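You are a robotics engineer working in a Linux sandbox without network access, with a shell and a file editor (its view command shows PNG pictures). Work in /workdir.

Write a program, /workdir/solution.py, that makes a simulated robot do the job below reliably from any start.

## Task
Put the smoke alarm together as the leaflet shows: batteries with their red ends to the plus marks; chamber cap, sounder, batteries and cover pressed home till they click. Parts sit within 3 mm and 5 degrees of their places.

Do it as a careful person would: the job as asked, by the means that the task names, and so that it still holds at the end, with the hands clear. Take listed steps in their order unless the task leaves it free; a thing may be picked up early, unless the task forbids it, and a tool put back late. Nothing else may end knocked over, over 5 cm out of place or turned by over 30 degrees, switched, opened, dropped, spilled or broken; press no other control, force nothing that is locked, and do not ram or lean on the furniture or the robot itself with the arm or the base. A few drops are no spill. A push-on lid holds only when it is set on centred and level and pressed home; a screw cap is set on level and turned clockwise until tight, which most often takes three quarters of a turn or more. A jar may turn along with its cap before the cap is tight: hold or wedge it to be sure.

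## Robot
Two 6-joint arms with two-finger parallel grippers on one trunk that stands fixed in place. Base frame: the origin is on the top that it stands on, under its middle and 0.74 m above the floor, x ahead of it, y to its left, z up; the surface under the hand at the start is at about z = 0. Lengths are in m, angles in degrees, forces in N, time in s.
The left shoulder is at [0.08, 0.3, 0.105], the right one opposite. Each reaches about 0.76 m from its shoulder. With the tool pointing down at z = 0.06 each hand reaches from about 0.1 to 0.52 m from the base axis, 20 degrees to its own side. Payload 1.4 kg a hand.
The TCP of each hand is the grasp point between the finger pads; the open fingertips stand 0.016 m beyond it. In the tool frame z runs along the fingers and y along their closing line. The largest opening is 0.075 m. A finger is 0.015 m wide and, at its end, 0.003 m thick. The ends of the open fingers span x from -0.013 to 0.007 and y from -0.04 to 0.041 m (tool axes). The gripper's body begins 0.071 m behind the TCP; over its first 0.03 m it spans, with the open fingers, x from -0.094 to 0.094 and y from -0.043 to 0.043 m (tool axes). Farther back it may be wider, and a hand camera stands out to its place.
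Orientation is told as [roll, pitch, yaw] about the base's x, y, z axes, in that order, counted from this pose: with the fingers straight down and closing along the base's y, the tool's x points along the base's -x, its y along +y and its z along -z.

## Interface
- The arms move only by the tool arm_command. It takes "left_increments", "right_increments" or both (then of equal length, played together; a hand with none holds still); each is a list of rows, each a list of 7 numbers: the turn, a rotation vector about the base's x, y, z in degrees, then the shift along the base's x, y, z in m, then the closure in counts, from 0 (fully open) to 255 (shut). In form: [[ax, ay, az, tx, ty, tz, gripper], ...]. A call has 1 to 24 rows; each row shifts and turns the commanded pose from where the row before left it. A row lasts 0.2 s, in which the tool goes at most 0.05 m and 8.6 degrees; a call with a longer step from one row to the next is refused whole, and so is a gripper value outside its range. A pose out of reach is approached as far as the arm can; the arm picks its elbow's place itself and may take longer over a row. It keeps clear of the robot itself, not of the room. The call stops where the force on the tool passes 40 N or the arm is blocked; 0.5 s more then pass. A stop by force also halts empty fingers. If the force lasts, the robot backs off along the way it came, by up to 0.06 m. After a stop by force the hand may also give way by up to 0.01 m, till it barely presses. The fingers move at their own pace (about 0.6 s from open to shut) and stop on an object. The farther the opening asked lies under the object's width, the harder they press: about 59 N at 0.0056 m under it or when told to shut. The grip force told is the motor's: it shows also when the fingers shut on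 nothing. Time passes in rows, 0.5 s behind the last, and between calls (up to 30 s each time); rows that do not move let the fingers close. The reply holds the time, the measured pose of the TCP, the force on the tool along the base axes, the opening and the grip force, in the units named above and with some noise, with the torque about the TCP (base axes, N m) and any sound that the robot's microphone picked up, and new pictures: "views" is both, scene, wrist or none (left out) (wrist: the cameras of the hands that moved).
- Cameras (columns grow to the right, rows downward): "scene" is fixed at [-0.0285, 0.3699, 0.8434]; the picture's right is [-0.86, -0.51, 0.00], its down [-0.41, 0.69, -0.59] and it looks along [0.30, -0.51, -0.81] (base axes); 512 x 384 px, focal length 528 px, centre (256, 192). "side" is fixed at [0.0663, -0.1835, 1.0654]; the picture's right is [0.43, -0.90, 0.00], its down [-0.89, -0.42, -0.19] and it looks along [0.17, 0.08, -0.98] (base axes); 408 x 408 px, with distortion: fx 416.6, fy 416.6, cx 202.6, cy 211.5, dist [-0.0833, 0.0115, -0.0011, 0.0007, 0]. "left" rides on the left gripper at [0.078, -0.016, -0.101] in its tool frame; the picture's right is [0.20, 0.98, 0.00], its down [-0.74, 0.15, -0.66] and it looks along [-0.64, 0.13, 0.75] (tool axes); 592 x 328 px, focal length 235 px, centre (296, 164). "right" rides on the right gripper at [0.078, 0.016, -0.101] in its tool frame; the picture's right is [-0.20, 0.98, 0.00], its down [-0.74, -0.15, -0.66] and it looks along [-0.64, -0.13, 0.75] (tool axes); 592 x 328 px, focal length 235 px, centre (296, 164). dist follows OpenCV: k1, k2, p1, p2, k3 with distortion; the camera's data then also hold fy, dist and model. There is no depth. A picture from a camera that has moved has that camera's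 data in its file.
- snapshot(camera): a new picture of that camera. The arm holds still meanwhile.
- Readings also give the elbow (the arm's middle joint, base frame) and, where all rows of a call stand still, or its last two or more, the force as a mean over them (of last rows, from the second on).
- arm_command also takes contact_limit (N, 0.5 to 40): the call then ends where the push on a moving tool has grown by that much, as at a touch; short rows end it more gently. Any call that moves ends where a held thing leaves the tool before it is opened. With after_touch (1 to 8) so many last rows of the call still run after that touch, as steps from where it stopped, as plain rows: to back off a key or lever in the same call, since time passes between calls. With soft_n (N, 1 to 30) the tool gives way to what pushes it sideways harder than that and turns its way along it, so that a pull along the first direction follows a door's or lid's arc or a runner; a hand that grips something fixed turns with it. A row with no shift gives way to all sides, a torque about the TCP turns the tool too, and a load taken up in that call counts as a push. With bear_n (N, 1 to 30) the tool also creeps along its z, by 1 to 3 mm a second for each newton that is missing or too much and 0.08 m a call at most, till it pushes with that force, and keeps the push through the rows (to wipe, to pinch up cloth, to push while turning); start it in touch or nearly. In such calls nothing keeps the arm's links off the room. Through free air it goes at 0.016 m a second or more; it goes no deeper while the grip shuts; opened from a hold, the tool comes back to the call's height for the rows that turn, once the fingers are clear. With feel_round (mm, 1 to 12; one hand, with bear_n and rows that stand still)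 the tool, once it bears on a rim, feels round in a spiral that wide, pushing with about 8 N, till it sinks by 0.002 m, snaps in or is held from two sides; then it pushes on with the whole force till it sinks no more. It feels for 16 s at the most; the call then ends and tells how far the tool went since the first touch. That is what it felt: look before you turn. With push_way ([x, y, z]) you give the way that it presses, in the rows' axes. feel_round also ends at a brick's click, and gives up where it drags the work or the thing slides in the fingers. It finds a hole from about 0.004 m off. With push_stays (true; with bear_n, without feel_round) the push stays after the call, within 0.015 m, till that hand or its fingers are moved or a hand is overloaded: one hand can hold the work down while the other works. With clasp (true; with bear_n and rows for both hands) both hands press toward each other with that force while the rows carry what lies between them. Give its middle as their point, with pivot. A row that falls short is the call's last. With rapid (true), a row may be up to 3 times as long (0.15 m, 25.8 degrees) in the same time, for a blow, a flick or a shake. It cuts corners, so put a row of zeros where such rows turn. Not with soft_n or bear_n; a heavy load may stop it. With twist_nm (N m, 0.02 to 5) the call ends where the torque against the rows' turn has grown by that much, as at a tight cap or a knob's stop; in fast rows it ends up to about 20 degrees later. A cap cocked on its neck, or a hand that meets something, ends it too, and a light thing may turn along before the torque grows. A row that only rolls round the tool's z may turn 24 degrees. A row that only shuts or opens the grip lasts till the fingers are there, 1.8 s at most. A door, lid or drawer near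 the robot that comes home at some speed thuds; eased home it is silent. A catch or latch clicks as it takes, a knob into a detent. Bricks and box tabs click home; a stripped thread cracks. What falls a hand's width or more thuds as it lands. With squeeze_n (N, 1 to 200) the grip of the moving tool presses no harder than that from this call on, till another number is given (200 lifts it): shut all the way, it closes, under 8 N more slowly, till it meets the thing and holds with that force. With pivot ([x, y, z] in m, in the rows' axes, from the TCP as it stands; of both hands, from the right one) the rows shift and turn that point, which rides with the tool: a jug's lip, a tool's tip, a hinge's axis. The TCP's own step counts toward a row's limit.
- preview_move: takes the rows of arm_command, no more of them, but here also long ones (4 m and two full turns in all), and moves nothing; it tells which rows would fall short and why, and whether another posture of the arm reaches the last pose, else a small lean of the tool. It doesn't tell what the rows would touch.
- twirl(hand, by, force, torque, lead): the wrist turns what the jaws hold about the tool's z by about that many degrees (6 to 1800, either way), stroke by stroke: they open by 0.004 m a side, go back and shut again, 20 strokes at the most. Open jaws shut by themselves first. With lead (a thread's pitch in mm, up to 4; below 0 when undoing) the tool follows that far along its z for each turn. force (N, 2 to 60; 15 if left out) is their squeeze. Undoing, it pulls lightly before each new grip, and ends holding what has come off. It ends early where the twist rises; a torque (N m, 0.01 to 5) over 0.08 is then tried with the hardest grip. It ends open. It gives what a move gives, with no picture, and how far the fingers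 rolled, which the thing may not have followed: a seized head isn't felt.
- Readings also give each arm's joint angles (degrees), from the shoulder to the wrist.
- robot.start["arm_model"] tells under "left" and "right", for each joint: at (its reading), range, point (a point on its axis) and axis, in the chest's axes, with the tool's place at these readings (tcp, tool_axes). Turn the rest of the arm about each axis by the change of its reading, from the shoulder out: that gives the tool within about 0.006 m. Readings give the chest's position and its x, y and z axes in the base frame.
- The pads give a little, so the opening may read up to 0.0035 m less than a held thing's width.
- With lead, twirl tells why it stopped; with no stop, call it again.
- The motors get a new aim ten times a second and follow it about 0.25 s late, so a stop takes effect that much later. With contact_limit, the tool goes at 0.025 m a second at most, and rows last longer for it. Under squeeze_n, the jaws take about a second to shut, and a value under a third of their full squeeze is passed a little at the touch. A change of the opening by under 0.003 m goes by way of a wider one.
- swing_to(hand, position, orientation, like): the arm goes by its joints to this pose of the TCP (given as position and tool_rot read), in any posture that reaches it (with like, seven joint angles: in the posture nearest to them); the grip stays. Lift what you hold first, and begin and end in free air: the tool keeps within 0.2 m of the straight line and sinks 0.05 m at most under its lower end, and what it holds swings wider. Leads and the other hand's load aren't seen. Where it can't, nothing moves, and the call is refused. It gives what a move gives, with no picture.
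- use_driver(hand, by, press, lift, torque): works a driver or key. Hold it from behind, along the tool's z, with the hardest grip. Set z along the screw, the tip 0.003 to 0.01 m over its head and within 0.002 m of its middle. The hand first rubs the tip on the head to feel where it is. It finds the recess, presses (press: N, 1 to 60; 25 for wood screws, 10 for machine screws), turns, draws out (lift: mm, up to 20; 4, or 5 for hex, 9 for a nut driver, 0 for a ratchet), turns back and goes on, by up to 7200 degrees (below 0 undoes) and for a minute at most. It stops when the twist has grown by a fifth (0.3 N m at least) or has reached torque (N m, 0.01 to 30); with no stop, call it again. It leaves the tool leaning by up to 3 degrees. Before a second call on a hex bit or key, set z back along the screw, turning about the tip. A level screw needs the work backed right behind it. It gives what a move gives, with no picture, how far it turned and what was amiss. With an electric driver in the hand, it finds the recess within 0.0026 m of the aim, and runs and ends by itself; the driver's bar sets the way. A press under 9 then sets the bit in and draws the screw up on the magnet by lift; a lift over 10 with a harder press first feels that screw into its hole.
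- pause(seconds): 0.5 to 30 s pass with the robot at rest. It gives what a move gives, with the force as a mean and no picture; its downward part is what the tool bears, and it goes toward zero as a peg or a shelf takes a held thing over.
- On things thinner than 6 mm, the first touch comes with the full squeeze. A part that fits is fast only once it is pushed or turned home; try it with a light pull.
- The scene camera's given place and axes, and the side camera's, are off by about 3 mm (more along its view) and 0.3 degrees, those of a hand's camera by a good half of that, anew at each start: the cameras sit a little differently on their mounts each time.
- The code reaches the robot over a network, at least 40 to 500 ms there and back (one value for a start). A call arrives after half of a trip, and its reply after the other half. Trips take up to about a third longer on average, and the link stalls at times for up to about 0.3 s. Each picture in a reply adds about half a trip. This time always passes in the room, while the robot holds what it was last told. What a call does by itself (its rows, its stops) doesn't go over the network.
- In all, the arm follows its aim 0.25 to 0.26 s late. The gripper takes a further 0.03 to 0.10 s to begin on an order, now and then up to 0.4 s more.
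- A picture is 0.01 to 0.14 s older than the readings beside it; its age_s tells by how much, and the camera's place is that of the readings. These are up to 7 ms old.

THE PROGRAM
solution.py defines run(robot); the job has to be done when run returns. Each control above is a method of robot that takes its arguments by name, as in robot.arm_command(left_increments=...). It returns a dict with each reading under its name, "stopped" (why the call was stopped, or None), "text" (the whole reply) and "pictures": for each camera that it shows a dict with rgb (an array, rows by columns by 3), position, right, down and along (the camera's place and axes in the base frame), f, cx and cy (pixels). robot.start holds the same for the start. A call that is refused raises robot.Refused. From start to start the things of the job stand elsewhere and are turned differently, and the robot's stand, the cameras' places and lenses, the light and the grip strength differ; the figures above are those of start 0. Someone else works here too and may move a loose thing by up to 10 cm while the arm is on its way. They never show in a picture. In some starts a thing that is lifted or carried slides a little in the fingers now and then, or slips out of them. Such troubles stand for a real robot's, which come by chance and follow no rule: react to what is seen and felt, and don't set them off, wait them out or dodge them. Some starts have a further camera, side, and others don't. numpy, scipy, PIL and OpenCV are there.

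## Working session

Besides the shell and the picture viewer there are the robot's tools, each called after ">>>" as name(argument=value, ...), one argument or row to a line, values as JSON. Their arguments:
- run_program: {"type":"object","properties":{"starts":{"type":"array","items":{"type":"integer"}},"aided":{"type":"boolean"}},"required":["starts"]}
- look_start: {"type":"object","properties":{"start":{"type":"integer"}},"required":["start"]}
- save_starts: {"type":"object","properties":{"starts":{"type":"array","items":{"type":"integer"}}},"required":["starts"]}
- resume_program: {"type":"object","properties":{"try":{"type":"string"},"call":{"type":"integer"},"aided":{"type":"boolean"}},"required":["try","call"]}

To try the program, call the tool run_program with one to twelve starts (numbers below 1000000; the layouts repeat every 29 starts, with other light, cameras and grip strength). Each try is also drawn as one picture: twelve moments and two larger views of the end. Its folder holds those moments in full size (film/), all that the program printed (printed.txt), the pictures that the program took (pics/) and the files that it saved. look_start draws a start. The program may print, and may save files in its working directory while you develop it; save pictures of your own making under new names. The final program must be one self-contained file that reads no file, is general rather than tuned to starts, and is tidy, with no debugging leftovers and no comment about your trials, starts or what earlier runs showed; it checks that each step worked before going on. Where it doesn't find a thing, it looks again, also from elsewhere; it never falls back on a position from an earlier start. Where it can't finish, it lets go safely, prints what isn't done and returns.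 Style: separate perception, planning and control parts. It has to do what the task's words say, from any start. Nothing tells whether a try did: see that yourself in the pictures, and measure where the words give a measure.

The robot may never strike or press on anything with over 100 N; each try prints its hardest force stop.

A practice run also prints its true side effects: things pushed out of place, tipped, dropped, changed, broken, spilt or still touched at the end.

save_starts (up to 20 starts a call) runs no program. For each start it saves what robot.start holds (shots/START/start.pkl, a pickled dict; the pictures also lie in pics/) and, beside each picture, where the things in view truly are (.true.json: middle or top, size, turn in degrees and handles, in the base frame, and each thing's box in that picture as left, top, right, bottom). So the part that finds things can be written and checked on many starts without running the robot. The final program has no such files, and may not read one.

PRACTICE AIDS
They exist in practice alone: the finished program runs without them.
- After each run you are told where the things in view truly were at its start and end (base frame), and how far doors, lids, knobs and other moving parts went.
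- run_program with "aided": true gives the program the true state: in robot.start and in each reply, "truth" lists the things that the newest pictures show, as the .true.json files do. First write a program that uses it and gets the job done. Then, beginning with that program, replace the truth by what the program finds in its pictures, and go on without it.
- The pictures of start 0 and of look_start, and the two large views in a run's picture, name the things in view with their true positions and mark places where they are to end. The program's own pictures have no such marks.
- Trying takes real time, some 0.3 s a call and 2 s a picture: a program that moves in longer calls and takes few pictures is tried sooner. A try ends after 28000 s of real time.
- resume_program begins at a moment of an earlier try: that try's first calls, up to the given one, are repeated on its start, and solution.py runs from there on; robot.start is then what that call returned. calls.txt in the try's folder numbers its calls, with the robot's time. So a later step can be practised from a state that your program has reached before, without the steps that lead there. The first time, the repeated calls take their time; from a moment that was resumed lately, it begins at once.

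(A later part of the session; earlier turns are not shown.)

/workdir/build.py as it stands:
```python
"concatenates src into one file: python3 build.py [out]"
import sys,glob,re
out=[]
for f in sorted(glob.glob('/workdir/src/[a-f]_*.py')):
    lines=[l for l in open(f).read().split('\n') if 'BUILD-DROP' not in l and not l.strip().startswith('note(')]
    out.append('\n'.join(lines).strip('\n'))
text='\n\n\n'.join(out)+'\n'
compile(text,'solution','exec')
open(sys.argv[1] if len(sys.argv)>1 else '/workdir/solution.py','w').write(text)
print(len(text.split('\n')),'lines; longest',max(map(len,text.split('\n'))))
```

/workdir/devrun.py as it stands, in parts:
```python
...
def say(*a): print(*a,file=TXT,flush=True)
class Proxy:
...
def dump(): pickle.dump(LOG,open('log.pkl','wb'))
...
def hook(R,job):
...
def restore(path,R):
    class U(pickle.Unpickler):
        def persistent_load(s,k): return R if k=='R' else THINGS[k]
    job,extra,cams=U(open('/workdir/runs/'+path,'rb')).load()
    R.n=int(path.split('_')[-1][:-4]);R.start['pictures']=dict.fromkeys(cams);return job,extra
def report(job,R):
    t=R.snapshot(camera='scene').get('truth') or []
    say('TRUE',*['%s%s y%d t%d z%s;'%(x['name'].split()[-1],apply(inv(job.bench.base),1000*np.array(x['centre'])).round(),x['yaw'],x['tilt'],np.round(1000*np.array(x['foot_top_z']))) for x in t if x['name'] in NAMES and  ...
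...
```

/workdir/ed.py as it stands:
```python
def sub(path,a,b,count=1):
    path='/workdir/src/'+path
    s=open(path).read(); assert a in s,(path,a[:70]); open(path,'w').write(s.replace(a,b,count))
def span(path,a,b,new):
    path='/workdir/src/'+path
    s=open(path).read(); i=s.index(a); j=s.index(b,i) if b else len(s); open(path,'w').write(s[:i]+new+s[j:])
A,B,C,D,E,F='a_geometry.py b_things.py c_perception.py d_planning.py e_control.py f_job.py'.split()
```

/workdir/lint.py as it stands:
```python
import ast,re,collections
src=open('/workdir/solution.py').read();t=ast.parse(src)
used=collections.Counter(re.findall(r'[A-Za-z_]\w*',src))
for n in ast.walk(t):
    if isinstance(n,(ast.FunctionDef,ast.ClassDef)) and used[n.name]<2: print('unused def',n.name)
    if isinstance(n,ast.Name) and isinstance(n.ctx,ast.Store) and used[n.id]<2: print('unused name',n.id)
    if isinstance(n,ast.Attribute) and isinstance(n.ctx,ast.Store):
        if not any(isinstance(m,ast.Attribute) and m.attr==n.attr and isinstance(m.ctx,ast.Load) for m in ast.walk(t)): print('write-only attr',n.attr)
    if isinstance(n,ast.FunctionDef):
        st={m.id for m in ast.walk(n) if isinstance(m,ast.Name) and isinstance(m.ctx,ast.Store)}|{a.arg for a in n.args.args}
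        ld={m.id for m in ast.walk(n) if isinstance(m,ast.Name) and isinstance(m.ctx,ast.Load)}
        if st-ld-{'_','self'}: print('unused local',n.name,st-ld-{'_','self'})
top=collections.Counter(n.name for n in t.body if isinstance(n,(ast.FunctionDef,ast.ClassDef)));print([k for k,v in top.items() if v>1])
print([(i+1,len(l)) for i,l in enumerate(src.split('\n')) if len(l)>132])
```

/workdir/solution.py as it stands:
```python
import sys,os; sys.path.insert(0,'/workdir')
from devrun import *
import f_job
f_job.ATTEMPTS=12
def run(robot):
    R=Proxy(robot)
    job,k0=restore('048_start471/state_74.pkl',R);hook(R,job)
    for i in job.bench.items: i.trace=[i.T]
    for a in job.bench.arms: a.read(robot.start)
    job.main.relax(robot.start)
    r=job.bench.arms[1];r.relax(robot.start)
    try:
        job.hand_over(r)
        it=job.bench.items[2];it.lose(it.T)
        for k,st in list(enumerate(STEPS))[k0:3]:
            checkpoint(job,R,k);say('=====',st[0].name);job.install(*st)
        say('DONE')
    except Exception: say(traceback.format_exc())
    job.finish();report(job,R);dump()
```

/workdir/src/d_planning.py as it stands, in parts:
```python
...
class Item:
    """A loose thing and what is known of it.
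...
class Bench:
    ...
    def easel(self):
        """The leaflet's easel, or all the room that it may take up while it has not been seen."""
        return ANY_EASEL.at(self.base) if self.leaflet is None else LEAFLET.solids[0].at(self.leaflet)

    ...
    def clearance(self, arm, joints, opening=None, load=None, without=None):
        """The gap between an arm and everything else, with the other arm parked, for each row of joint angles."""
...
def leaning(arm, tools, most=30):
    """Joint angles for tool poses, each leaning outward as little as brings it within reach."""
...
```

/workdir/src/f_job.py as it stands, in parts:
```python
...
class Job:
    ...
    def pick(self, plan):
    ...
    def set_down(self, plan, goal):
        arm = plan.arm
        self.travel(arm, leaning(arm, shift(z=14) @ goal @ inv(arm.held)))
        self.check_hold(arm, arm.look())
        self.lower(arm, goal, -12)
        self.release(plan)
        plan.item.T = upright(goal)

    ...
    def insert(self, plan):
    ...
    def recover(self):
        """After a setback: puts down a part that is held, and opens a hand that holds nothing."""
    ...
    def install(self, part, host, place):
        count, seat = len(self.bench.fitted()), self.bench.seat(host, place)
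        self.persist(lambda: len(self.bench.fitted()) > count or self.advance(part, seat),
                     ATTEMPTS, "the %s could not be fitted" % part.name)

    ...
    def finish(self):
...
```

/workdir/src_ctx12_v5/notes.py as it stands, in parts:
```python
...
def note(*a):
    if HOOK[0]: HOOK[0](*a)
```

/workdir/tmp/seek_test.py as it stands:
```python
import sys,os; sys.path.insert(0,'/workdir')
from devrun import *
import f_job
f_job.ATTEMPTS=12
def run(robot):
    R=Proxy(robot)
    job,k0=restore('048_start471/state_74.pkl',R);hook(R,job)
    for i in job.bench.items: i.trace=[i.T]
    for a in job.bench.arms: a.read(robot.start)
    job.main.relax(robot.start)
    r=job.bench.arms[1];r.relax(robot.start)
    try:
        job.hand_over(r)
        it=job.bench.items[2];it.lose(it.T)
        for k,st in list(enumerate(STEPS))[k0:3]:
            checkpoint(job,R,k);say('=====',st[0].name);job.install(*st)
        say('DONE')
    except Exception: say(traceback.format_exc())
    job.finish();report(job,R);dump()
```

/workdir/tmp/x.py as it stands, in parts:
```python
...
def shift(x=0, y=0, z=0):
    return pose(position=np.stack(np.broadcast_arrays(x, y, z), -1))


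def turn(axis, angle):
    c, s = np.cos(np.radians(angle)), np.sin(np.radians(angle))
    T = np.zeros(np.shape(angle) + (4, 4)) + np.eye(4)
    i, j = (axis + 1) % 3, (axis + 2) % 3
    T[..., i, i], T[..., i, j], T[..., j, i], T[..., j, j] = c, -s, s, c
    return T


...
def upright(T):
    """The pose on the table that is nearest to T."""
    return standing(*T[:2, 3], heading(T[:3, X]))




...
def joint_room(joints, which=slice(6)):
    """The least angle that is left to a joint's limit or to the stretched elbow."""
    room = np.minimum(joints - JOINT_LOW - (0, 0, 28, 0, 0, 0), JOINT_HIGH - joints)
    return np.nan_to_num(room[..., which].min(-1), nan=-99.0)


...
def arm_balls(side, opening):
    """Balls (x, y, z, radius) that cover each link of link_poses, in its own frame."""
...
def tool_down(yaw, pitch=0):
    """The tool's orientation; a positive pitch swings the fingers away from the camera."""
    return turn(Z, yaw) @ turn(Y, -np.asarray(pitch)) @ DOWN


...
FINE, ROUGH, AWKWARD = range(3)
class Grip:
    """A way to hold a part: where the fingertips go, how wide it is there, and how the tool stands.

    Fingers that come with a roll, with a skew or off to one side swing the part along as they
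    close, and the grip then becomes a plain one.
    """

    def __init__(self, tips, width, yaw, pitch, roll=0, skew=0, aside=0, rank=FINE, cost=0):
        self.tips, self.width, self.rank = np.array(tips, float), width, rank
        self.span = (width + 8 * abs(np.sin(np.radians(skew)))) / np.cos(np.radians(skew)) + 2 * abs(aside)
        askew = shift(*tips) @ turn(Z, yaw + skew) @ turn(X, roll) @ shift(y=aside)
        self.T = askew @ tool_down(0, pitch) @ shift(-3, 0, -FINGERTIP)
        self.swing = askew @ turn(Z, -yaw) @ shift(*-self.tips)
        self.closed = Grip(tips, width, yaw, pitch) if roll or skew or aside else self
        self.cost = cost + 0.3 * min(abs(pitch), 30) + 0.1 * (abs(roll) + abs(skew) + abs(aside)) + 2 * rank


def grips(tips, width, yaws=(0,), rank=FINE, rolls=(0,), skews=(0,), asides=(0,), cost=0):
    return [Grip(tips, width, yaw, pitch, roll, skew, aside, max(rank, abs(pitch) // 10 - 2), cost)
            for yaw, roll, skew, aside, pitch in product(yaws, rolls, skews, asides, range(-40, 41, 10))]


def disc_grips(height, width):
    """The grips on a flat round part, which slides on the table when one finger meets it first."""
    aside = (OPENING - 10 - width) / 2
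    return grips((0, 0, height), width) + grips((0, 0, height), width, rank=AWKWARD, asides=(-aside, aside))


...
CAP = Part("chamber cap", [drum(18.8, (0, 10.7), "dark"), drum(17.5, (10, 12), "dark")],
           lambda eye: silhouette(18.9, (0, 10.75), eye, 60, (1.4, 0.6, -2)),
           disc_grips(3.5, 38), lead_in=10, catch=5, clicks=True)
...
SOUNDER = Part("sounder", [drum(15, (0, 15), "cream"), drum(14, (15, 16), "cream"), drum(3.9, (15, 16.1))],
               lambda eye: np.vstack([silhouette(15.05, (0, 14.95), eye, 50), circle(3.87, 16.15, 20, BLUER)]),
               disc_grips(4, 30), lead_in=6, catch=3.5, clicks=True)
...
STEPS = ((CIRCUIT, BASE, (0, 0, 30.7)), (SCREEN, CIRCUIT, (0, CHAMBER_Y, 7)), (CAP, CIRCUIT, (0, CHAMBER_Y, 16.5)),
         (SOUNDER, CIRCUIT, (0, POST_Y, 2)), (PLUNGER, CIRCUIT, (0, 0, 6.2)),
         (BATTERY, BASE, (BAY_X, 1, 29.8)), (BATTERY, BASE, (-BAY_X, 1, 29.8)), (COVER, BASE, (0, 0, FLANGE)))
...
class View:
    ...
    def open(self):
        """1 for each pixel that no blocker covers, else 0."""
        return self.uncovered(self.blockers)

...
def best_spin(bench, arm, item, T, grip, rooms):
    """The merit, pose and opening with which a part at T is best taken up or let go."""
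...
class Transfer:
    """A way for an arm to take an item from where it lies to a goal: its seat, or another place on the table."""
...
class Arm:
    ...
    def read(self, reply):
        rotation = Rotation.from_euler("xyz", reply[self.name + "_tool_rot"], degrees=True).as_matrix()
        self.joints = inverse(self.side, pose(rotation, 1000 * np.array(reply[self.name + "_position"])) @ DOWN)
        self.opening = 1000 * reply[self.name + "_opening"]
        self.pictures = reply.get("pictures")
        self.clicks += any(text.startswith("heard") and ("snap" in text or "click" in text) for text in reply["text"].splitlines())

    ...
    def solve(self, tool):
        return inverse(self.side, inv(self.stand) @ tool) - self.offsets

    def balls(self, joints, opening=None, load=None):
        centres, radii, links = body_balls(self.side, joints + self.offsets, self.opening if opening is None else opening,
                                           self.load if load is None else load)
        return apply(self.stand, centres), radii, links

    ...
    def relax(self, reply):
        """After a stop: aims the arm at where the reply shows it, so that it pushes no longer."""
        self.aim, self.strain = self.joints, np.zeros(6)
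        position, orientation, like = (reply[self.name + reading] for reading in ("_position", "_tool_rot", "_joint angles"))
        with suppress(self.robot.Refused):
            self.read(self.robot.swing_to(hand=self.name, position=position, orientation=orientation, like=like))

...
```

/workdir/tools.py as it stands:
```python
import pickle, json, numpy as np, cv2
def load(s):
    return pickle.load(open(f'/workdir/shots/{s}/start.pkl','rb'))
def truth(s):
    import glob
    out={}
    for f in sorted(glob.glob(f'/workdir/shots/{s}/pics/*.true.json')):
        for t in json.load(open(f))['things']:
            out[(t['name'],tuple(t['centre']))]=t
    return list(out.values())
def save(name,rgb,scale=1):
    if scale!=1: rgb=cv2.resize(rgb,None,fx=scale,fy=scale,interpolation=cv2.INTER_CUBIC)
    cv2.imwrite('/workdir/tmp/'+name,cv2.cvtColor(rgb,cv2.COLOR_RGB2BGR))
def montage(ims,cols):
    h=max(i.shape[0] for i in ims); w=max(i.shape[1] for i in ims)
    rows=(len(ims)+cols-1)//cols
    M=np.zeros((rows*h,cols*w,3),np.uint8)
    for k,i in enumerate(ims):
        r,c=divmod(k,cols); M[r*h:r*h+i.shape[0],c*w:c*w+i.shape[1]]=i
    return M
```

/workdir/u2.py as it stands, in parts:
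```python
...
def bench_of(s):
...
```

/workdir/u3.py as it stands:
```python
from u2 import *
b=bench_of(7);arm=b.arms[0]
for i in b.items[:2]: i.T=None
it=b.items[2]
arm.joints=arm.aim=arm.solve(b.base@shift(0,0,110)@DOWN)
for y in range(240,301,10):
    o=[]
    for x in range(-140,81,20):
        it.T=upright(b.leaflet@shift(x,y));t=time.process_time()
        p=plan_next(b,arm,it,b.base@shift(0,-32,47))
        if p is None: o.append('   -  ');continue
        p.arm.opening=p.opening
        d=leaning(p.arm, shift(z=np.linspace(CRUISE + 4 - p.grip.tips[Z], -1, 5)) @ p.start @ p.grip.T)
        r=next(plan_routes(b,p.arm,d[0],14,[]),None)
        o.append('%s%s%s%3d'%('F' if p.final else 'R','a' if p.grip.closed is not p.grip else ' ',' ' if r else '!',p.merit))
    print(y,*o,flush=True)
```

```bash
cd /workdir && python3 build.py; cat > u4.py <<'E'
from u2 import *
b=bench_of(7);arm=b.arms[0]
for i in b.items[:2]: i.T=None
it=b.items[2]
for (x,y) in ((24,267),(50,267),(24,250),(0,245)):
  it.T=upright(b.leaflet@shift(x,y));print(x,y)
  for roll,aside,h in ((0,13.5,3.5),(0,-13.5,3.5),(10,0,5),(-10,0,5),(6,13.5,4.5),(6,-13.5,4.5),(-6,13.5,4.5),(-6,-13.5,4.5)):
    o=[]
    for pitch in (30,35,40,45):
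        g=Grip((0,0,h),38,0,pitch,roll,0,aside);op=g.span+10
        sp=np.arange(-90,90,5)
        tools=it.T@turn(Z,sp)@g.T
        m=np.full(len(tools),99.);who=np.zeros(len(tools),int)
        for rise,lean in ((0,0),(15,6),(58,30)):
            a=leaning(arm,shift(z=rise)@tools,lean)
            c=np.where(joint_room(a)>3,b.clearance(arm,np.nan_to_num(a),op,NO_LOAD,it),-99)
            m=np.minimum(m,c)
        k=m.argmax();cen,r,l=arm.balls(np.nan_to_num(arm.solve(tools[k])),op,NO_LOAD);e=b.easel().clearance(cen)-r
        o.append('p%d: %d spin %d easel %d ball %d|'%(pitch,m[k],sp[k],e.min(),e.argmin()))
    print('  ',roll,aside,*o)
print(np.vstack(arm_balls(-1,75))[[26,27,39,40,41,43,44,46,47]])
E
python3 u4.py
```

```text
2065 lines; longest 131
24 267
   0 13.5 p30: -6 spin 0 easel 4 ball 44| p35: -5 spin -25 easel 6 ball 44| p40: 2 spin -35 easel 14 ball 44| p45: 8 spin -40 easel 23 ball 44|
   0 -13.5 p30: -32 spin -30 easel -21 ball 44| p35: -21 spin -40 easel -11 ball 44| p40: -8 spin -50 easel 3 ball 44| p45: 0 spin -50 easel 11 ball 44|
   10 0 p30: -25 spin -55 easel -14 ball 44| p35: -12 spin -60 easel -1 ball 44| p40: -1 spin -60 easel 8 ball 44| p45: 6 spin -60 easel 17 ball 44|
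   -10 0 p30: -4 spin 0 easel 7 ball 41| p35: 1 spin -10 easel 13 ball 44| p40: 6 spin -25 easel 18 ball 44| p45: 8 spin -25 easel 23 ball 44|
   6 13.5 p30: -19 spin 5 easel -8 ball 41| p35: -12 spin -40 easel 0 ball 44| p40: -1 spin -45 easel 9 ball 44| p45: 8 spin -50 easel 20 ball 44|
   6 -13.5 p30: -32 spin -50 easel -21 ball 44| p35: -18 spin -55 easel -8 ball 44| p40: -5 spin -60 easel 5 ball 44| p45: 5 spin -60 easel 15 ball 44|
   -6 13.5 p30: 1 spin 0 easel 13 ball 26| p35: 6 spin -15 easel 17 ball 27| p40: 7 spin -15 easel 19 ball 27| p45: 7 spin -10 easel 18 ball 27|
   -6 -13.5 p30: -23 spin -10 easel -11 ball 27| p35: -17 spin -30 easel -4 ball 44| p40: -7 spin -40 easel 5 ball 44| p45: 2 spin -45 easel 16 ball 44|
50 267
   0 13.5 p30: -99 spin -90 easel 387 ball 0| p35: -6 spin 0 easel 4 ball 44| p40: -2 spin -25 easel 10 ball 44| p45: 6 spin -30 easel 17 ball 44|
   0 -13.5 p30: -99 spin -90 easel 387 ball 0| p35: -30 spin -25 easel -18 ball 44| p40: -20 spin -35 easel -7 ball 44| p45: -5 spin -45 easel 7 ball 44|
   10 0 p30: -99 spin -90 easel 387 ball 0| p35: -29 spin -40 easel -16 ball 44| p40: -13 spin -50 easel -1 ball 44| p45: 0 spin -55 easel 12 ball 44|
   -10 0 p30: -99 spin -90 easel 387 ball 0| p35: -4 spin 0 easel 7 ball 41| p40: 3 spin -10 easel 15 ball 44| p45: 8 spin -25 easel 23 ball 44|
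   6 13.5 p30: -99 spin -90 easel 387 ball 0| p35: -18 spin -20 easel -6 ball 44| p40: -8 spin -35 easel 3 ball 44| p45: 2 spin -40 easel 13 ball 44|
   6 -13.5 p30: -99 spin -90 easel 387 ball 0| p35: -32 spin -40 easel -20 ball 44| p40: -17 spin -50 easel -4 ball 44| p45: -7 spin -50 easel 3 ball 44|
   -6 13.5 p30: -99 spin -90 easel 387 ball 0| p35: 1 spin 0 easel 12 ball 26| p40: 7 spin -15 easel 19 ball 27| p45: 7 spin -15 easel 20 ball 27|
   -6 -13.5 p30: -99 spin -90 easel 387 ball 0| p35: -21 spin -10 easel -10 ball 27| p40: -14 spin -25 easel -1 ball 44| p45: -3 spin -35 easel 9 ball 44|
24 250
   0 13.5 p30: -23 spin 0 easel -12 ball 44| p35: -22 spin -25 easel -10 ball 44| p40: -13 spin -40 easel 0 ball 44| p45: -3 spin -45 easel 9 ball 44|
   0 -13.5 p30: -48 spin -35 easel -37 ball 44| p35: -35 spin -45 easel -25 ball 44| p40: -23 spin -50 easel -13 ball 44| p45: -10 spin -55 easel 0 ball 44|
   10 0 p30: -41 spin -55 easel -31 ball 44| p35: -28 spin -60 easel -18 ball 44| p40: -14 spin -65 easel -3 ball 44| p45: -5 spin -65 easel 6 ball 44|
   -10 0 p30: -17 spin -5 easel -5 ball 41| p35: -15 spin -15 easel -3 ball 44| p40: -9 spin -20 easel 0 ball 44| p45: -1 spin -35 easel 10 ball 44|
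   6 13.5 p30: -35 spin 5 easel -25 ball 41| p35: -26 spin -45 easel -15 ball 44| p40: -15 spin -50 easel -4 ball 44| p45: -5 spin -55 easel 7 ball 44|
   6 -13.5 p30: -40 spin -55 easel -30 ball 44| p35: -30 spin -60 easel -20 ball 44| p40: -21 spin -60 easel -11 ball 44| p45: -7 spin -65 easel 4 ball 44|
   -6 13.5 p30: -13 spin -5 easel -2 ball 27| p35: -10 spin -15 easel 0 ball 27| p40: -5 spin -25 easel 5 ball 44| p45: 2 spin -35 easel 14 ball 44|
   -6 -13.5 p30: -39 spin -15 easel -28 ball 44| p35: -31 spin -30 easel -21 ball 44| p40: -21 spin -40 easel -11 ball 44| p45: -10 spin -45 easel 0 ball 44|
0 245
   0 13.5 p30: -27 spin 0 easel -17 ball 44| p35: -22 spin -45 easel -11 ball 44| p40: -11 spin -50 easel -1 ball 44| p45: -1 spin -55 easel 10 ball 44|
   0 -13.5 p30: -26 spin -55 easel -16 ball 44| p35: -18 spin -60 easel -8 ball 44| p40: -13 spin -60 easel -3 ball 44| p45: -5 spin -65 easel 4 ball 44|
   10 0 p30: -20 spin -75 easel -8 ball 45| p35: -10 spin -75 easel 0 ball 44| p40: -8 spin -75 easel 1 ball 44| p45: -3 spin -70 easel 6 ball 44|
   -10 0 p30: -20 spin -5 easel -10 ball 41| p35: -17 spin -30 easel -7 ball 44| p40: -8 spin -40 easel 1 ball 44| p45: 0 spin -45 easel 10 ball 44|
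   6 13.5 p30: -33 spin -55 easel -23 ball 44| p35: -22 spin -60 easel -12 ball 44| p40: -12 spin -60 easel -2 ball 44| p45: -3 spin -60 easel 6 ball 44|
   6 -13.5 p30: -23 spin -70 easel -11 ball 45| p35: -11 spin -70 easel -1 ball 45| p40: -3 spin -70 easel 6 ball 44| p45: -1 spin -70 easel 8 ball 44|
   -6 13.5 p30: -16 spin -10 easel -6 ball 27| p35: -13 spin -25 easel -3 ball 44| p40: -7 spin -40 easel 4 ball 44| p45: 1 spin -45 easel 13 ball 44|
   -6 -13.5 p30: -41 spin -35 easel -31 ball 44| p35: -30 spin -45 easel -20 ball 44| p40: -19 spin -50 easel -9 ball 44| p45: -7 spin -55 easel 2 ball 44|
[[  -4.   -49.5  -56.    15. ]
 [ -40.   -49.5  -56.    15. ]
 [  -4.    49.5  -56.    15. ]
 [ -40.    49.5  -56.    15. ]
 [  -8.   -40.   -85.    26. ]
 [  -8.    40.   -85.    26. ]
 [ -70.   -40.   -85.    26. ]
 [ -70.    40.   -85.    26. ]
 [  82.   -16.  -112.    30. ]]
```

```bash
cd /workdir && cat > e5.py <<'E'
from ed import *
sub(B,'''    return grips((0, 0, height), width) + grips((0, 0, height), width, rank=AWKWARD, asides=(-aside, aside))
''','''    return grips((0, 0, height), width) + [
        grip for k in (-1, 1) for z, roll in ((height, 0), (6.5, -6))
        for grip in grips((0, 0, z), width, rank=AWKWARD, rolls=(k * roll,), aside=k * aside)]
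''')
sub(B,'skews=(0,), asides=(0,), cost=0):','skews=(0,), aside=0, cost=0):')
sub(B,'for yaw, roll, skew, aside, pitch in product(yaws, rolls, skews, asides, range(-40, 41, 10))]','for yaw, roll, skew, pitch in product(yaws, rolls, skews, range(-40, 41, 10))]')
E
python3 e5.py; python3 build.py tmp/x.py; cp tmp/seek_test.py solution.py; time python3 u3.py
```

```text
2067 lines; longest 131
240 F   20 F   20 F   18 Ra  17 Ra  15 Ra   7 Ra   7 Ra   5    -      -      -      -  
250 F   21 F   20 F   20 F   14 Ra  19 Ra  13 R   10 R   10 Ra   3 Ra   3    -      -  
260 F   21 F   21 F   21 F   19 Ra  19 R   12 R   12 Ra  10 Ra   7 Ra   5    -      -  
270 F   21 F   21 F   21 F   18 F   10 F   10 R   12 Ra  10 Ra  10 Ra  10 Ra   8    -  
280 F   21 F   21 F   20 F   18 F   14 F   13 F   10 R   12 Ra  11 Ra  11 Ra  10    -  
290 F   21 F   21 F   20 F   18 F   14 F   14 F   11 F   10 R   12 R   12 Ra  11 Ra   6
300 F   21 F   21 F   20 F   18 F   17 F   15 F ! 14 F   11 R   14 R   12 R   12 Ra   8
real	0m37.158s
user	0m36.948s
sys	0m0.207s
```

>>> resume_program(
  try="047_start471",
  call=88,
  aided=true,
)

```text
start 471: the program ran to its end; ended at 750 s after 362 calls; force stops 0; side effects: none; picture: runs/054_start471/film.png
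truly, at the start (base frame, m): circuit board middle [0.379, 0.615, 0.013], turned -34.0 degrees; insect screen middle [0.345, 0.469, 0.005], turned 16.0 degrees; red test plunger middle [0.208, 0.338, 0.022], turned 128.0 degrees; chamber cap middle [0.57, 0.414, 0.006], turned -90.0 degrees; sounder middle [0.313, 0.402, 0.008], turned -141.0 degrees; blue battery middle [0.098, -0.005, 0.007], turned -140.0 degrees; blue battery middle [0.135, 0.174, 0.007], turned 112.0 degrees; alarm cover middle [0.438, -0.205, 0.027], turned 128.0 degrees; battery rest middle [0.265, 0.025, 0.006], turned -90.0 degrees; white pizza box lid flap middle [0.21, -0.682, 0.002], turned to 0.0 degrees (shut 90.0, open 0.0)
truly, at the end (base frame, m): circuit board middle [0.32, 0.21, 0.043], turned -90.0 degrees; insect screen middle [0.321, 0.177, 0.042], turned -60.0 degrees; red test plunger middle [0.208, 0.338, 0.022], turned 128.0 degrees; sounder middle [0.313, 0.402, 0.008], turned -141.0 degrees; blue battery middle [0.135, 0.174, 0.007], turned 112.0 degrees; alarm cover middle [0.438, -0.205, 0.027], turned 128.0 degrees; battery rest middle [0.265, 0.025, 0.006], turned -90.0 degrees; white pizza box lid flap middle [0.21, -0.682, 0.002], turned to 0.0 degrees (shut 90.0, open 0.0)
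truly, parts that move: white pizza box lid flap turns from 90 (shut) to 0 (open) degrees: 0 at the start, 0 to 0 on the way, 0 at the end
Setback: there is no room for the hand at the chamber cap.
Setback: the hand missed the chamber cap.
Setback: the chamber cap lies otherwise than thought.
Setback: the chamber cap seems to be out of reach.
Setback: the chamber cap seems to be out of reach.
Setback: the chamber cap cannot be found.
Setback: the chamber cap seems to be out of reach.
Setback: the chamber cap cannot be found.
Setback: the chamber cap cannot be found.
Setback: the chamber cap cannot be found.
Setback: the chamber cap is not where it was.
Setback: the chamber cap cannot be found.
```

```bash
cd /workdir && python3 build.py; sed -E 's/ sounder:.*leaflet/ L/; s/stock seek //' runs/054_start471/dev.txt | cut -c1-150 | awk '/cap:None/{printf ".";next}{print}' | head -24; cat lv.py; ls runs/054_start471/pics | grep left.png | head -14 | tr '\n' ' '
```

```text
2067 lines; longest 131
94 calibrated right [ 0.72  0.92  0.14 -0.63  2.31  0.58 -4.42  3.29  1.63 -0.21 -1.27] [319.29 210.64] -0.6598771797119497
checkpoint 94
===== chamber cap
.....130 cap:28(t0.8,d14) L:13
130 t=274 cpu=23 PLAN left chamber cap RELAY from [349. 222.  -0.] to [-35. 280.  -0.] merit 10.6 open 75 tips [0.  0.  3.5] cost 14.35
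133 stock hover cap:47(t0.5,d19) L:13
133 look chamber cap [-26.94 -32.07   3.51  -0.16   0.01  -0.  ] 0.96 
133 Setback: there is no room for the hand at the chamber cap 
134 t=284 cpu=24 PLAN left chamber cap RELAY from [323. 190.   4.] to [-35. 280.  -0.] merit 2.0 open 75 tips [0.  0.  6.5] cost 14.95
138 stock hover cap:4(t0.8,d4) L:13
138 look chamber cap [-0.27 -0.05  6.27  0.03  0.02 -0.  ] 0.95 
140 look chamber cap [ 0.07  1.15 -1.99  0.08  0.02  0.  ] 0.95 
142 look chamber cap [-0.51 -0.26  0.6   0.01 -0.03 -0.  ] 0.74 
149 Setback: the hand missed the chamber cap 
151 t=314 cpu=26 PLAN left chamber cap RELAY from [315. 193.   5.] to [-35. 280.  -0.] merit -2.5 open 75 tips [0.  0.  6.5] cost 14.95
154 stock hover cap:5(t0.7,d4) L:13
154 Setback: the chamber cap lies otherwise than thought 
155 Setback: the chamber cap seems to be out of reach 
163 cap:28(t0.7,d14) L:13
163 Setback: the chamber cap seems to be out of reach 
.......202 Setback: the chamber cap cannot be found 
......244 cap:15(t0.7,d6) L:5
244 Setback: the chamber cap seems to be out of reach 
.......284 Setback: the chamber cap cannot be found 
from dv import *
def views(run):
    L=pickle.load(open(f'/workdir/runs/{run}/log.pkl','rb'))
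    for l in L: l['v']=View(l['pic'],l['C'],[Solid(c,None,p) for c,p in l['blockers']])
    return L
TH={t.name:t for t in NAMES.values()}
def crop(l,box=(200,60,420,260),s=3,ov=True):
    it=[]
    if ov and l['tag'] in('look','hold'): it=[(TH[l['name']],l['T'])]
    return overlay(l['v'],it,s,box)
113_left.png 165_left.png 171_left.png 176_left.png 182_left.png 184_left.png 186_left.png 199_left.png 206_left.png 213_left.png 218_left.png 223_left.png 228_left.png 276_left.png 
```

```bash
cd /workdir && python3 - <<'E'
import cv2,json,numpy as np
from tools import montage
P='runs/054_start471/pics/'
ims=[]
for n in (182,184,186,199):
    ims.append(cv2.resize(cv2.imread(P+'%d_left.png'%n),None,fx=1.3,fy=1.3))
cv2.imwrite('tmp/a.png',montage(ims,2))
import pickle
import glob
for f in sorted(glob.glob(P+'*true.json'))[:0]: print(f)
L=pickle.load(open('runs/054_start471/log.pkl','rb'))
for l in L: print(l['n'],[(t['name'],t['centre'],t['tilt'],t['yaw']) for t in l['truth'] if t['name'] in('chamber cap','leaflet')])
E
```

```text
133 [('chamber cap', [0.633, 0.4, 0.006], 0, -95.0), ('leaflet', [0.613, 0.134, 0.133], 0, -89.0)]
138 [('chamber cap', [0.633, 0.4, 0.006], 0, -95.0), ('leaflet', [0.613, 0.134, 0.133], 0, -89.0)]
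140 [('chamber cap', [0.633, 0.4, 0.006], 0, -95.0), ('leaflet', [0.613, 0.134, 0.133], 0, -89.0)]
142 [('chamber cap', [0.633, 0.4, 0.006], 0, -95.0), ('leaflet', [0.613, 0.134, 0.133], 0, -89.0)]
391 []
```

View /workdir/tmp/a.png

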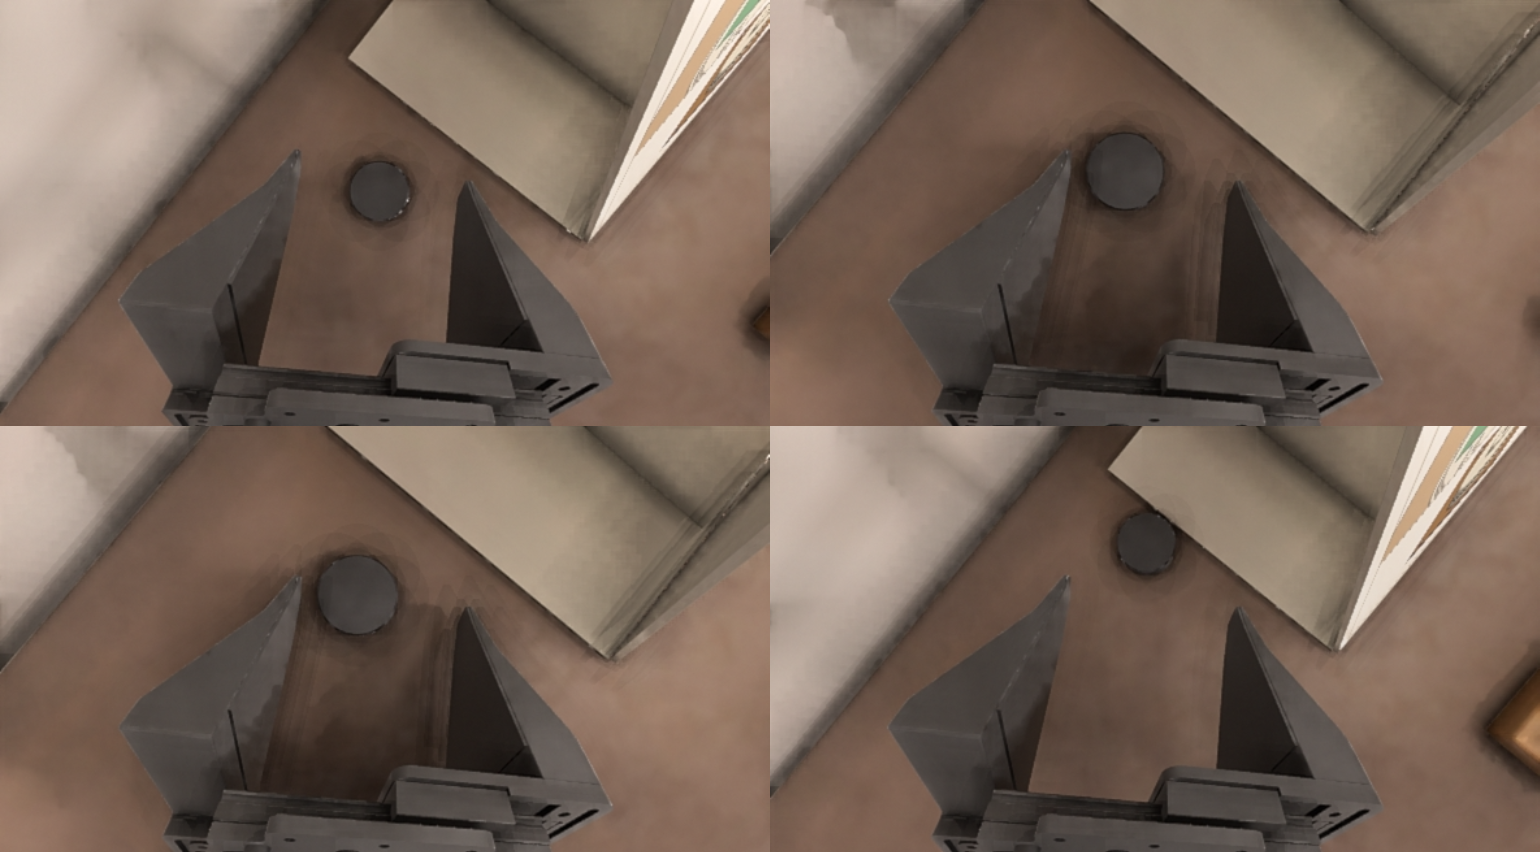

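```bash
cd /workdir && cat > e6.py <<'E'
from ed import *
sub(B,'''    close, and the grip then becomes a plain one.
''','''    close, and the grip then becomes a plain one. Fingers that slant much reach a little
    farther, so that their pads straddle the place.
''')
sub(B,'self.T = askew @ tool_down(0, pitch)','self.T = askew @ shift(0.2 * (pitch - np.clip(pitch, -20, 20))) @ tool_down(0, pitch)')
sub(B,'''for z, roll in ((height, 0), (6.5, -6))
        for grip in grips((0, 0, z), width, rank=AWKWARD, rolls=(k * roll,), aside=k * aside)]''','''for z, roll, cost in ((height, 0, 2), (6.5, -6, 5))
        for grip in grips((0, 0, z), width, rank=AWKWARD, rolls=(k * roll,), aside=k * aside, cost=cost)]''')
E
python3 e6.py; python3 build.py tmp/x.py
cat > solution.py <<'E'
import sys,os; sys.path.insert(0,'/workdir')
from devrun import *
import f_job
f_job.ATTEMPTS=6
def run(robot):
    R=Proxy(robot)
    job,k0=restore('048_start471/state_74.pkl',R);hook(R,job)
    for i in job.bench.items: i.trace=[i.T]
    for a in job.bench.arms: a.read(robot.start);a.relax(robot.start)
    CAP.grips=[g for g in CAP.grips if g.rank==FINE or g.tips[2]>6]
    try:
        job.install(*STEPS[2])
        it=job.bench.items[3]
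        for g in [g for g in SOUNDER.grips if g.closed is not g][4::5]:
            m,start,op=best_spin(job.bench,job.main,it,it.T,g,(10,))
            if m==-np.inf: continue
            p=job.plan=Transfer(job.main,it,g,start,op,m,upright(start));note('plan',p)
            try: job.pick(p);job.set_down(p,upright(p.start));job.plan=None
            except Setback as e: say('Setback:',e);job.recover()
        say('DONE')
    except Exception: say(traceback.format_exc())
    job.finish();report(job,R);dump()
E
```

```text
2068 lines; longest 131
```

>>> resume_program(
  try="047_start471",
  call=88,
  aided=true,
)

```text
start 471: the program ran to its end; ended at 527 s after 235 calls; force stops 0; side effects: none; picture: runs/055_start471/film.png
truly, at the start (base frame, m): circuit board middle [0.379, 0.615, 0.013], turned -34.0 degrees; insect screen middle [0.345, 0.469, 0.005], turned 16.0 degrees; red test plunger middle [0.208, 0.338, 0.022], turned 128.0 degrees; chamber cap middle [0.57, 0.414, 0.006], turned -90.0 degrees; sounder middle [0.313, 0.402, 0.008], turned -141.0 degrees; blue battery middle [0.098, -0.005, 0.007], turned -140.0 degrees; blue battery middle [0.135, 0.174, 0.007], turned 112.0 degrees; alarm cover middle [0.438, -0.205, 0.027], turned 128.0 degrees; battery rest middle [0.265, 0.025, 0.006], turned -90.0 degrees; white pizza box lid flap middle [0.21, -0.682, 0.002], turned to 0.0 degrees (shut 90.0, open 0.0)
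truly, at the end (base frame, m): circuit board middle [0.32, 0.211, 0.043], turned -90.0 degrees; insect screen middle [0.32, 0.178, 0.042], turned -60.0 degrees; red test plunger middle [0.208, 0.338, 0.022], turned 128.0 degrees; chamber cap middle [0.319, 0.179, 0.053], turned -110.0 degrees; sounder middle [0.312, 0.427, 0.008], turned -180.0 degrees; blue battery middle [0.098, -0.005, 0.007], turned -140.0 degrees; blue battery middle [0.135, 0.174, 0.007], turned 112.0 degrees; alarm cover middle [0.438, -0.205, 0.027], turned 128.0 degrees; battery rest middle [0.265, 0.025, 0.006], turned -90.0 degrees; white pizza box lid flap middle [0.21, -0.682, 0.002], turned to 0.0 degrees (shut 90.0, open 0.0)
truly, parts that move: white pizza box lid flap turns from 90 (shut) to 0 (open) degrees: 0 at the start, 0 to 0 on the way, 0 at the end
Setback: the chamber cap lies otherwise than thought.
```

```bash
cd /workdir && python3 build.py; python3 lint.py; grep -E "PLAN|Setback|hold|DONE" runs/055_start471/dev.txt | sed -E 's/hold \[[^]]*\]//; s/t=[0-9]+ cpu=[0-9]+//' | cut -c1-140
```

```text
2068 lines; longest 131
unused local fingers_outline {'eye'}
unused local leaflet_outline {'eye'}
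unused def run
[]
[]
76  PLAN left chamber cap final from [255. 206.  -0.] to [  0. -32.  48.] merit 9.1 open 62 tips [0.  0.  3.5] cost 6.0
80 Setback: the chamber cap lies otherwise than thought 
81  PLAN left chamber cap RELAY from [318. 192.  -0.] to [-35. 280.  -0.] merit 5.7 open 75 tips [0.  0.  6.5] cost 19.95
95   0.53 at [10.94 -0.38 18.76] open 36.0 true [313.3 207.   19. ] yaw -94.0 tilt 1 span [13. 25.]
99   0.47 at [10.86  0.75 18.99] open 36.0 true [-40.5 274.9  17. ] yaw -49.0 tilt 4 span [ 9. 24.]
106  PLAN left chamber cap final from [-35. 280.  -0.] to [  0. -32.  48.] merit 18.4 open 62 tips [0.  0.  3.5] cost 0.0
117   0.90 at [ 3.38  0.68 19.19] open 36.0 true [-39.4 273.9  21. ] yaw -49.0 tilt 1 span [16. 27.]
120   0.81 at [ 3.42  0.73 18.97] open 36.0 true [  0.1 -32.6  71. ] yaw -109.0 tilt 0 span [65. 77.]
122   0.79 at [ 3.49  0.73 18.91] open 36.0 true [  0.1 -32.6  65. ] yaw -110.0 tilt 1 span [59. 71.]
130   0.88 at [ 3.57  0.75 18.86] open 36.0 true [  0.1 -31.6  54. ] yaw -110.0 tilt 0 span [48. 60.]
135   0.88 at [ 3.55  0.76 18.89] open 36.0 true [  0.1 -31.6  53. ] yaw -110.0 tilt 1 span [47. 59.]
138  PLAN left sounder RELAY from [ -6. 195.  -0.] to [ -6. 195.  -0.] merit 11.0 open 75 tips [0. 0. 4.] cost 7.75
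150   0.95 at [ 3.91  0.43 18.95] open 27.9 true [ -5.3 174.3  24. ] yaw -148.0 tilt 0 span [16. 32.]
153   0.97 at [ 3.91  0.43 18.92] open 27.9 true [ -1.3 172.4  18. ] yaw -148.0 tilt 1 span [10. 26.]
160  PLAN left sounder RELAY from [ -3. 175.  -0.] to [ -3. 175.  -0.] merit 7.9 open 75 tips [0.  0.  6.5] cost 20.35
177   0.87 at [-7.14  1.89 24.04] open 28.5 true [ 21.7 178.6  24. ] yaw -160.0 tilt 3 span [15. 32.]
180   0.80 at [-7.25  2.03 24.51] open 28.5 true [ 10.7 176.5  19. ] yaw -161.0 tilt 4 span [10. 28.]
187  PLAN left sounder RELAY from [ 10. 177.  -0.] to [ 10. 177.  -0.] merit 10.7 open 75 tips [0.  0.  6.5] cost 14.35
198   0.68 at [ 2.77  0.48 21.9 ] open 28.8 true [ 20.8 164.6  24. ] yaw -165.0 tilt 1 span [15. 32.]
201   0.81 at [ 2.94  0.39 21.51] open 28.8 true [ 21.8 164.6  19. ] yaw -165.0 tilt 5 span [10. 29.]
208  PLAN left sounder RELAY from [ 24. 166.  -0.] to [ 24. 166.  -0.] merit 10.4 open 75 tips [0. 0. 4.] cost 16.75
221   0.80 at [-1.05  0.38 19.36] open 28.9 true [  4.8 169.4  23. ] yaw -166.0 tilt 0 span [14. 31.]
224   0.82 at [-1.19  0.49 19.71] open 28.9 true [  4.8 169.4  17. ] yaw -166.0 tilt 1 span [ 9. 26.]
231  PLAN left sounder RELAY from [  4. 170.  -0.] to [  4. 170.  -0.] merit 11.0 open 75 tips [0. 0. 4.] cost 13.75
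244   0.96 at [ 4.05  0.47 19.4 ] open 29.2 true [ -1.4 184.4  25. ] yaw -166.0 tilt 0 span [17. 33.]
247   0.98 at [ 4.11  0.49 19.26] open 29.2 true [ -0.4 185.4  17. ] yaw -166.0 tilt 2 span [ 8. 25.]
254  PLAN left sounder RELAY from [  1. 187.  -0.] to [  1. 187.  -0.] merit 10.8 open 75 tips [0.  0.  6.5] cost 17.35
271   0.83 at [-1.23  0.25 22.01] open 29.0 true [-15.6 203.2  22. ] yaw -173.0 tilt 3 span [14. 31.]
274   0.87 at [-1.17  0.28 21.97] open 29.0 true [ -8.6 198.3  21. ] yaw -173.0 tilt 3 span [12. 30.]
282  PLAN left sounder RELAY from [-10. 199.  -0.] to [-10. 199.  -0.] merit 10.9 open 75 tips [0.  0.  6.5] cost 20.35
297   0.72 at [ 6.63  0.52 18.34] open 28.4 true [-14.8 216.2  24. ] yaw -180.0 tilt 4 span [15. 34.]
300   0.93 at [ 9.35  0.36 18.76] open 27.9 true [-15.7 213.2  14. ] yaw -180.0 tilt 3 span [ 5. 23.]
DONE
```

```bash
cd /workdir && cp tmp/seek_test.py solution.py
```

```text
(no output)
```

>>> resume_program(
  try="047_start471",
  call=88,
  aided=true,
)

```text
start 471: the program ran to its end; ended at 404 s after 142 calls; force stops 0; side effects: none; picture: runs/056_start471/film.png
truly, at the start (base frame, m): circuit board middle [0.379, 0.615, 0.013], turned -34.0 degrees; insect screen middle [0.345, 0.469, 0.005], turned 16.0 degrees; red test plunger middle [0.208, 0.338, 0.022], turned 128.0 degrees; chamber cap middle [0.57, 0.414, 0.006], turned -90.0 degrees; sounder middle [0.313, 0.402, 0.008], turned -141.0 degrees; blue battery middle [0.098, -0.005, 0.007], turned -140.0 degrees; blue battery middle [0.135, 0.174, 0.007], turned 112.0 degrees; alarm cover middle [0.438, -0.205, 0.027], turned 128.0 degrees; battery rest middle [0.265, 0.025, 0.006], turned -90.0 degrees; white pizza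 box lid flap middle [0.21, -0.682, 0.002], turned to 0.0 degrees (shut 90.0, open 0.0)
truly, at the end (base frame, m): circuit board middle [0.32, 0.21, 0.043], turned -90.0 degrees; insect screen middle [0.321, 0.177, 0.042], turned -60.0 degrees; red test plunger middle [0.208, 0.338, 0.022], turned 128.0 degrees; chamber cap middle [0.32, 0.178, 0.053], turned -108.0 degrees; sounder middle [0.313, 0.402, 0.008], turned -141.0 degrees; blue battery middle [0.135, 0.174, 0.007], turned 112.0 degrees; alarm cover middle [0.438, -0.205, 0.027], turned 128.0 degrees; battery rest middle [0.265, 0.025, 0.006], turned -90.0 degrees; white pizza box lid flap middle [0.21, -0.682, 0.002], turned to 0.0 degrees (shut 90.0, open 0.0)
truly, parts that move: white pizza box lid flap turns from 90 (shut) to 0 (open) degrees: 0 at the start, 0 to 0 on the way, 0 at the end
Setback: the chamber cap cannot be found.
```

```bash
cd /workdir && python3 build.py && python3 lint.py && cp solution.py tmp/built_v6.py && cp -r src src_ctx12_v6; grep -n -E "note\(|BUILD|open\(|pickle|/workdir" solution.py
```

```text
2068 lines; longest 131
unused local fingers_outline {'eye'}
unused local leaflet_outline {'eye'}
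unused def run
[]
[]
706:    def open(self):
```

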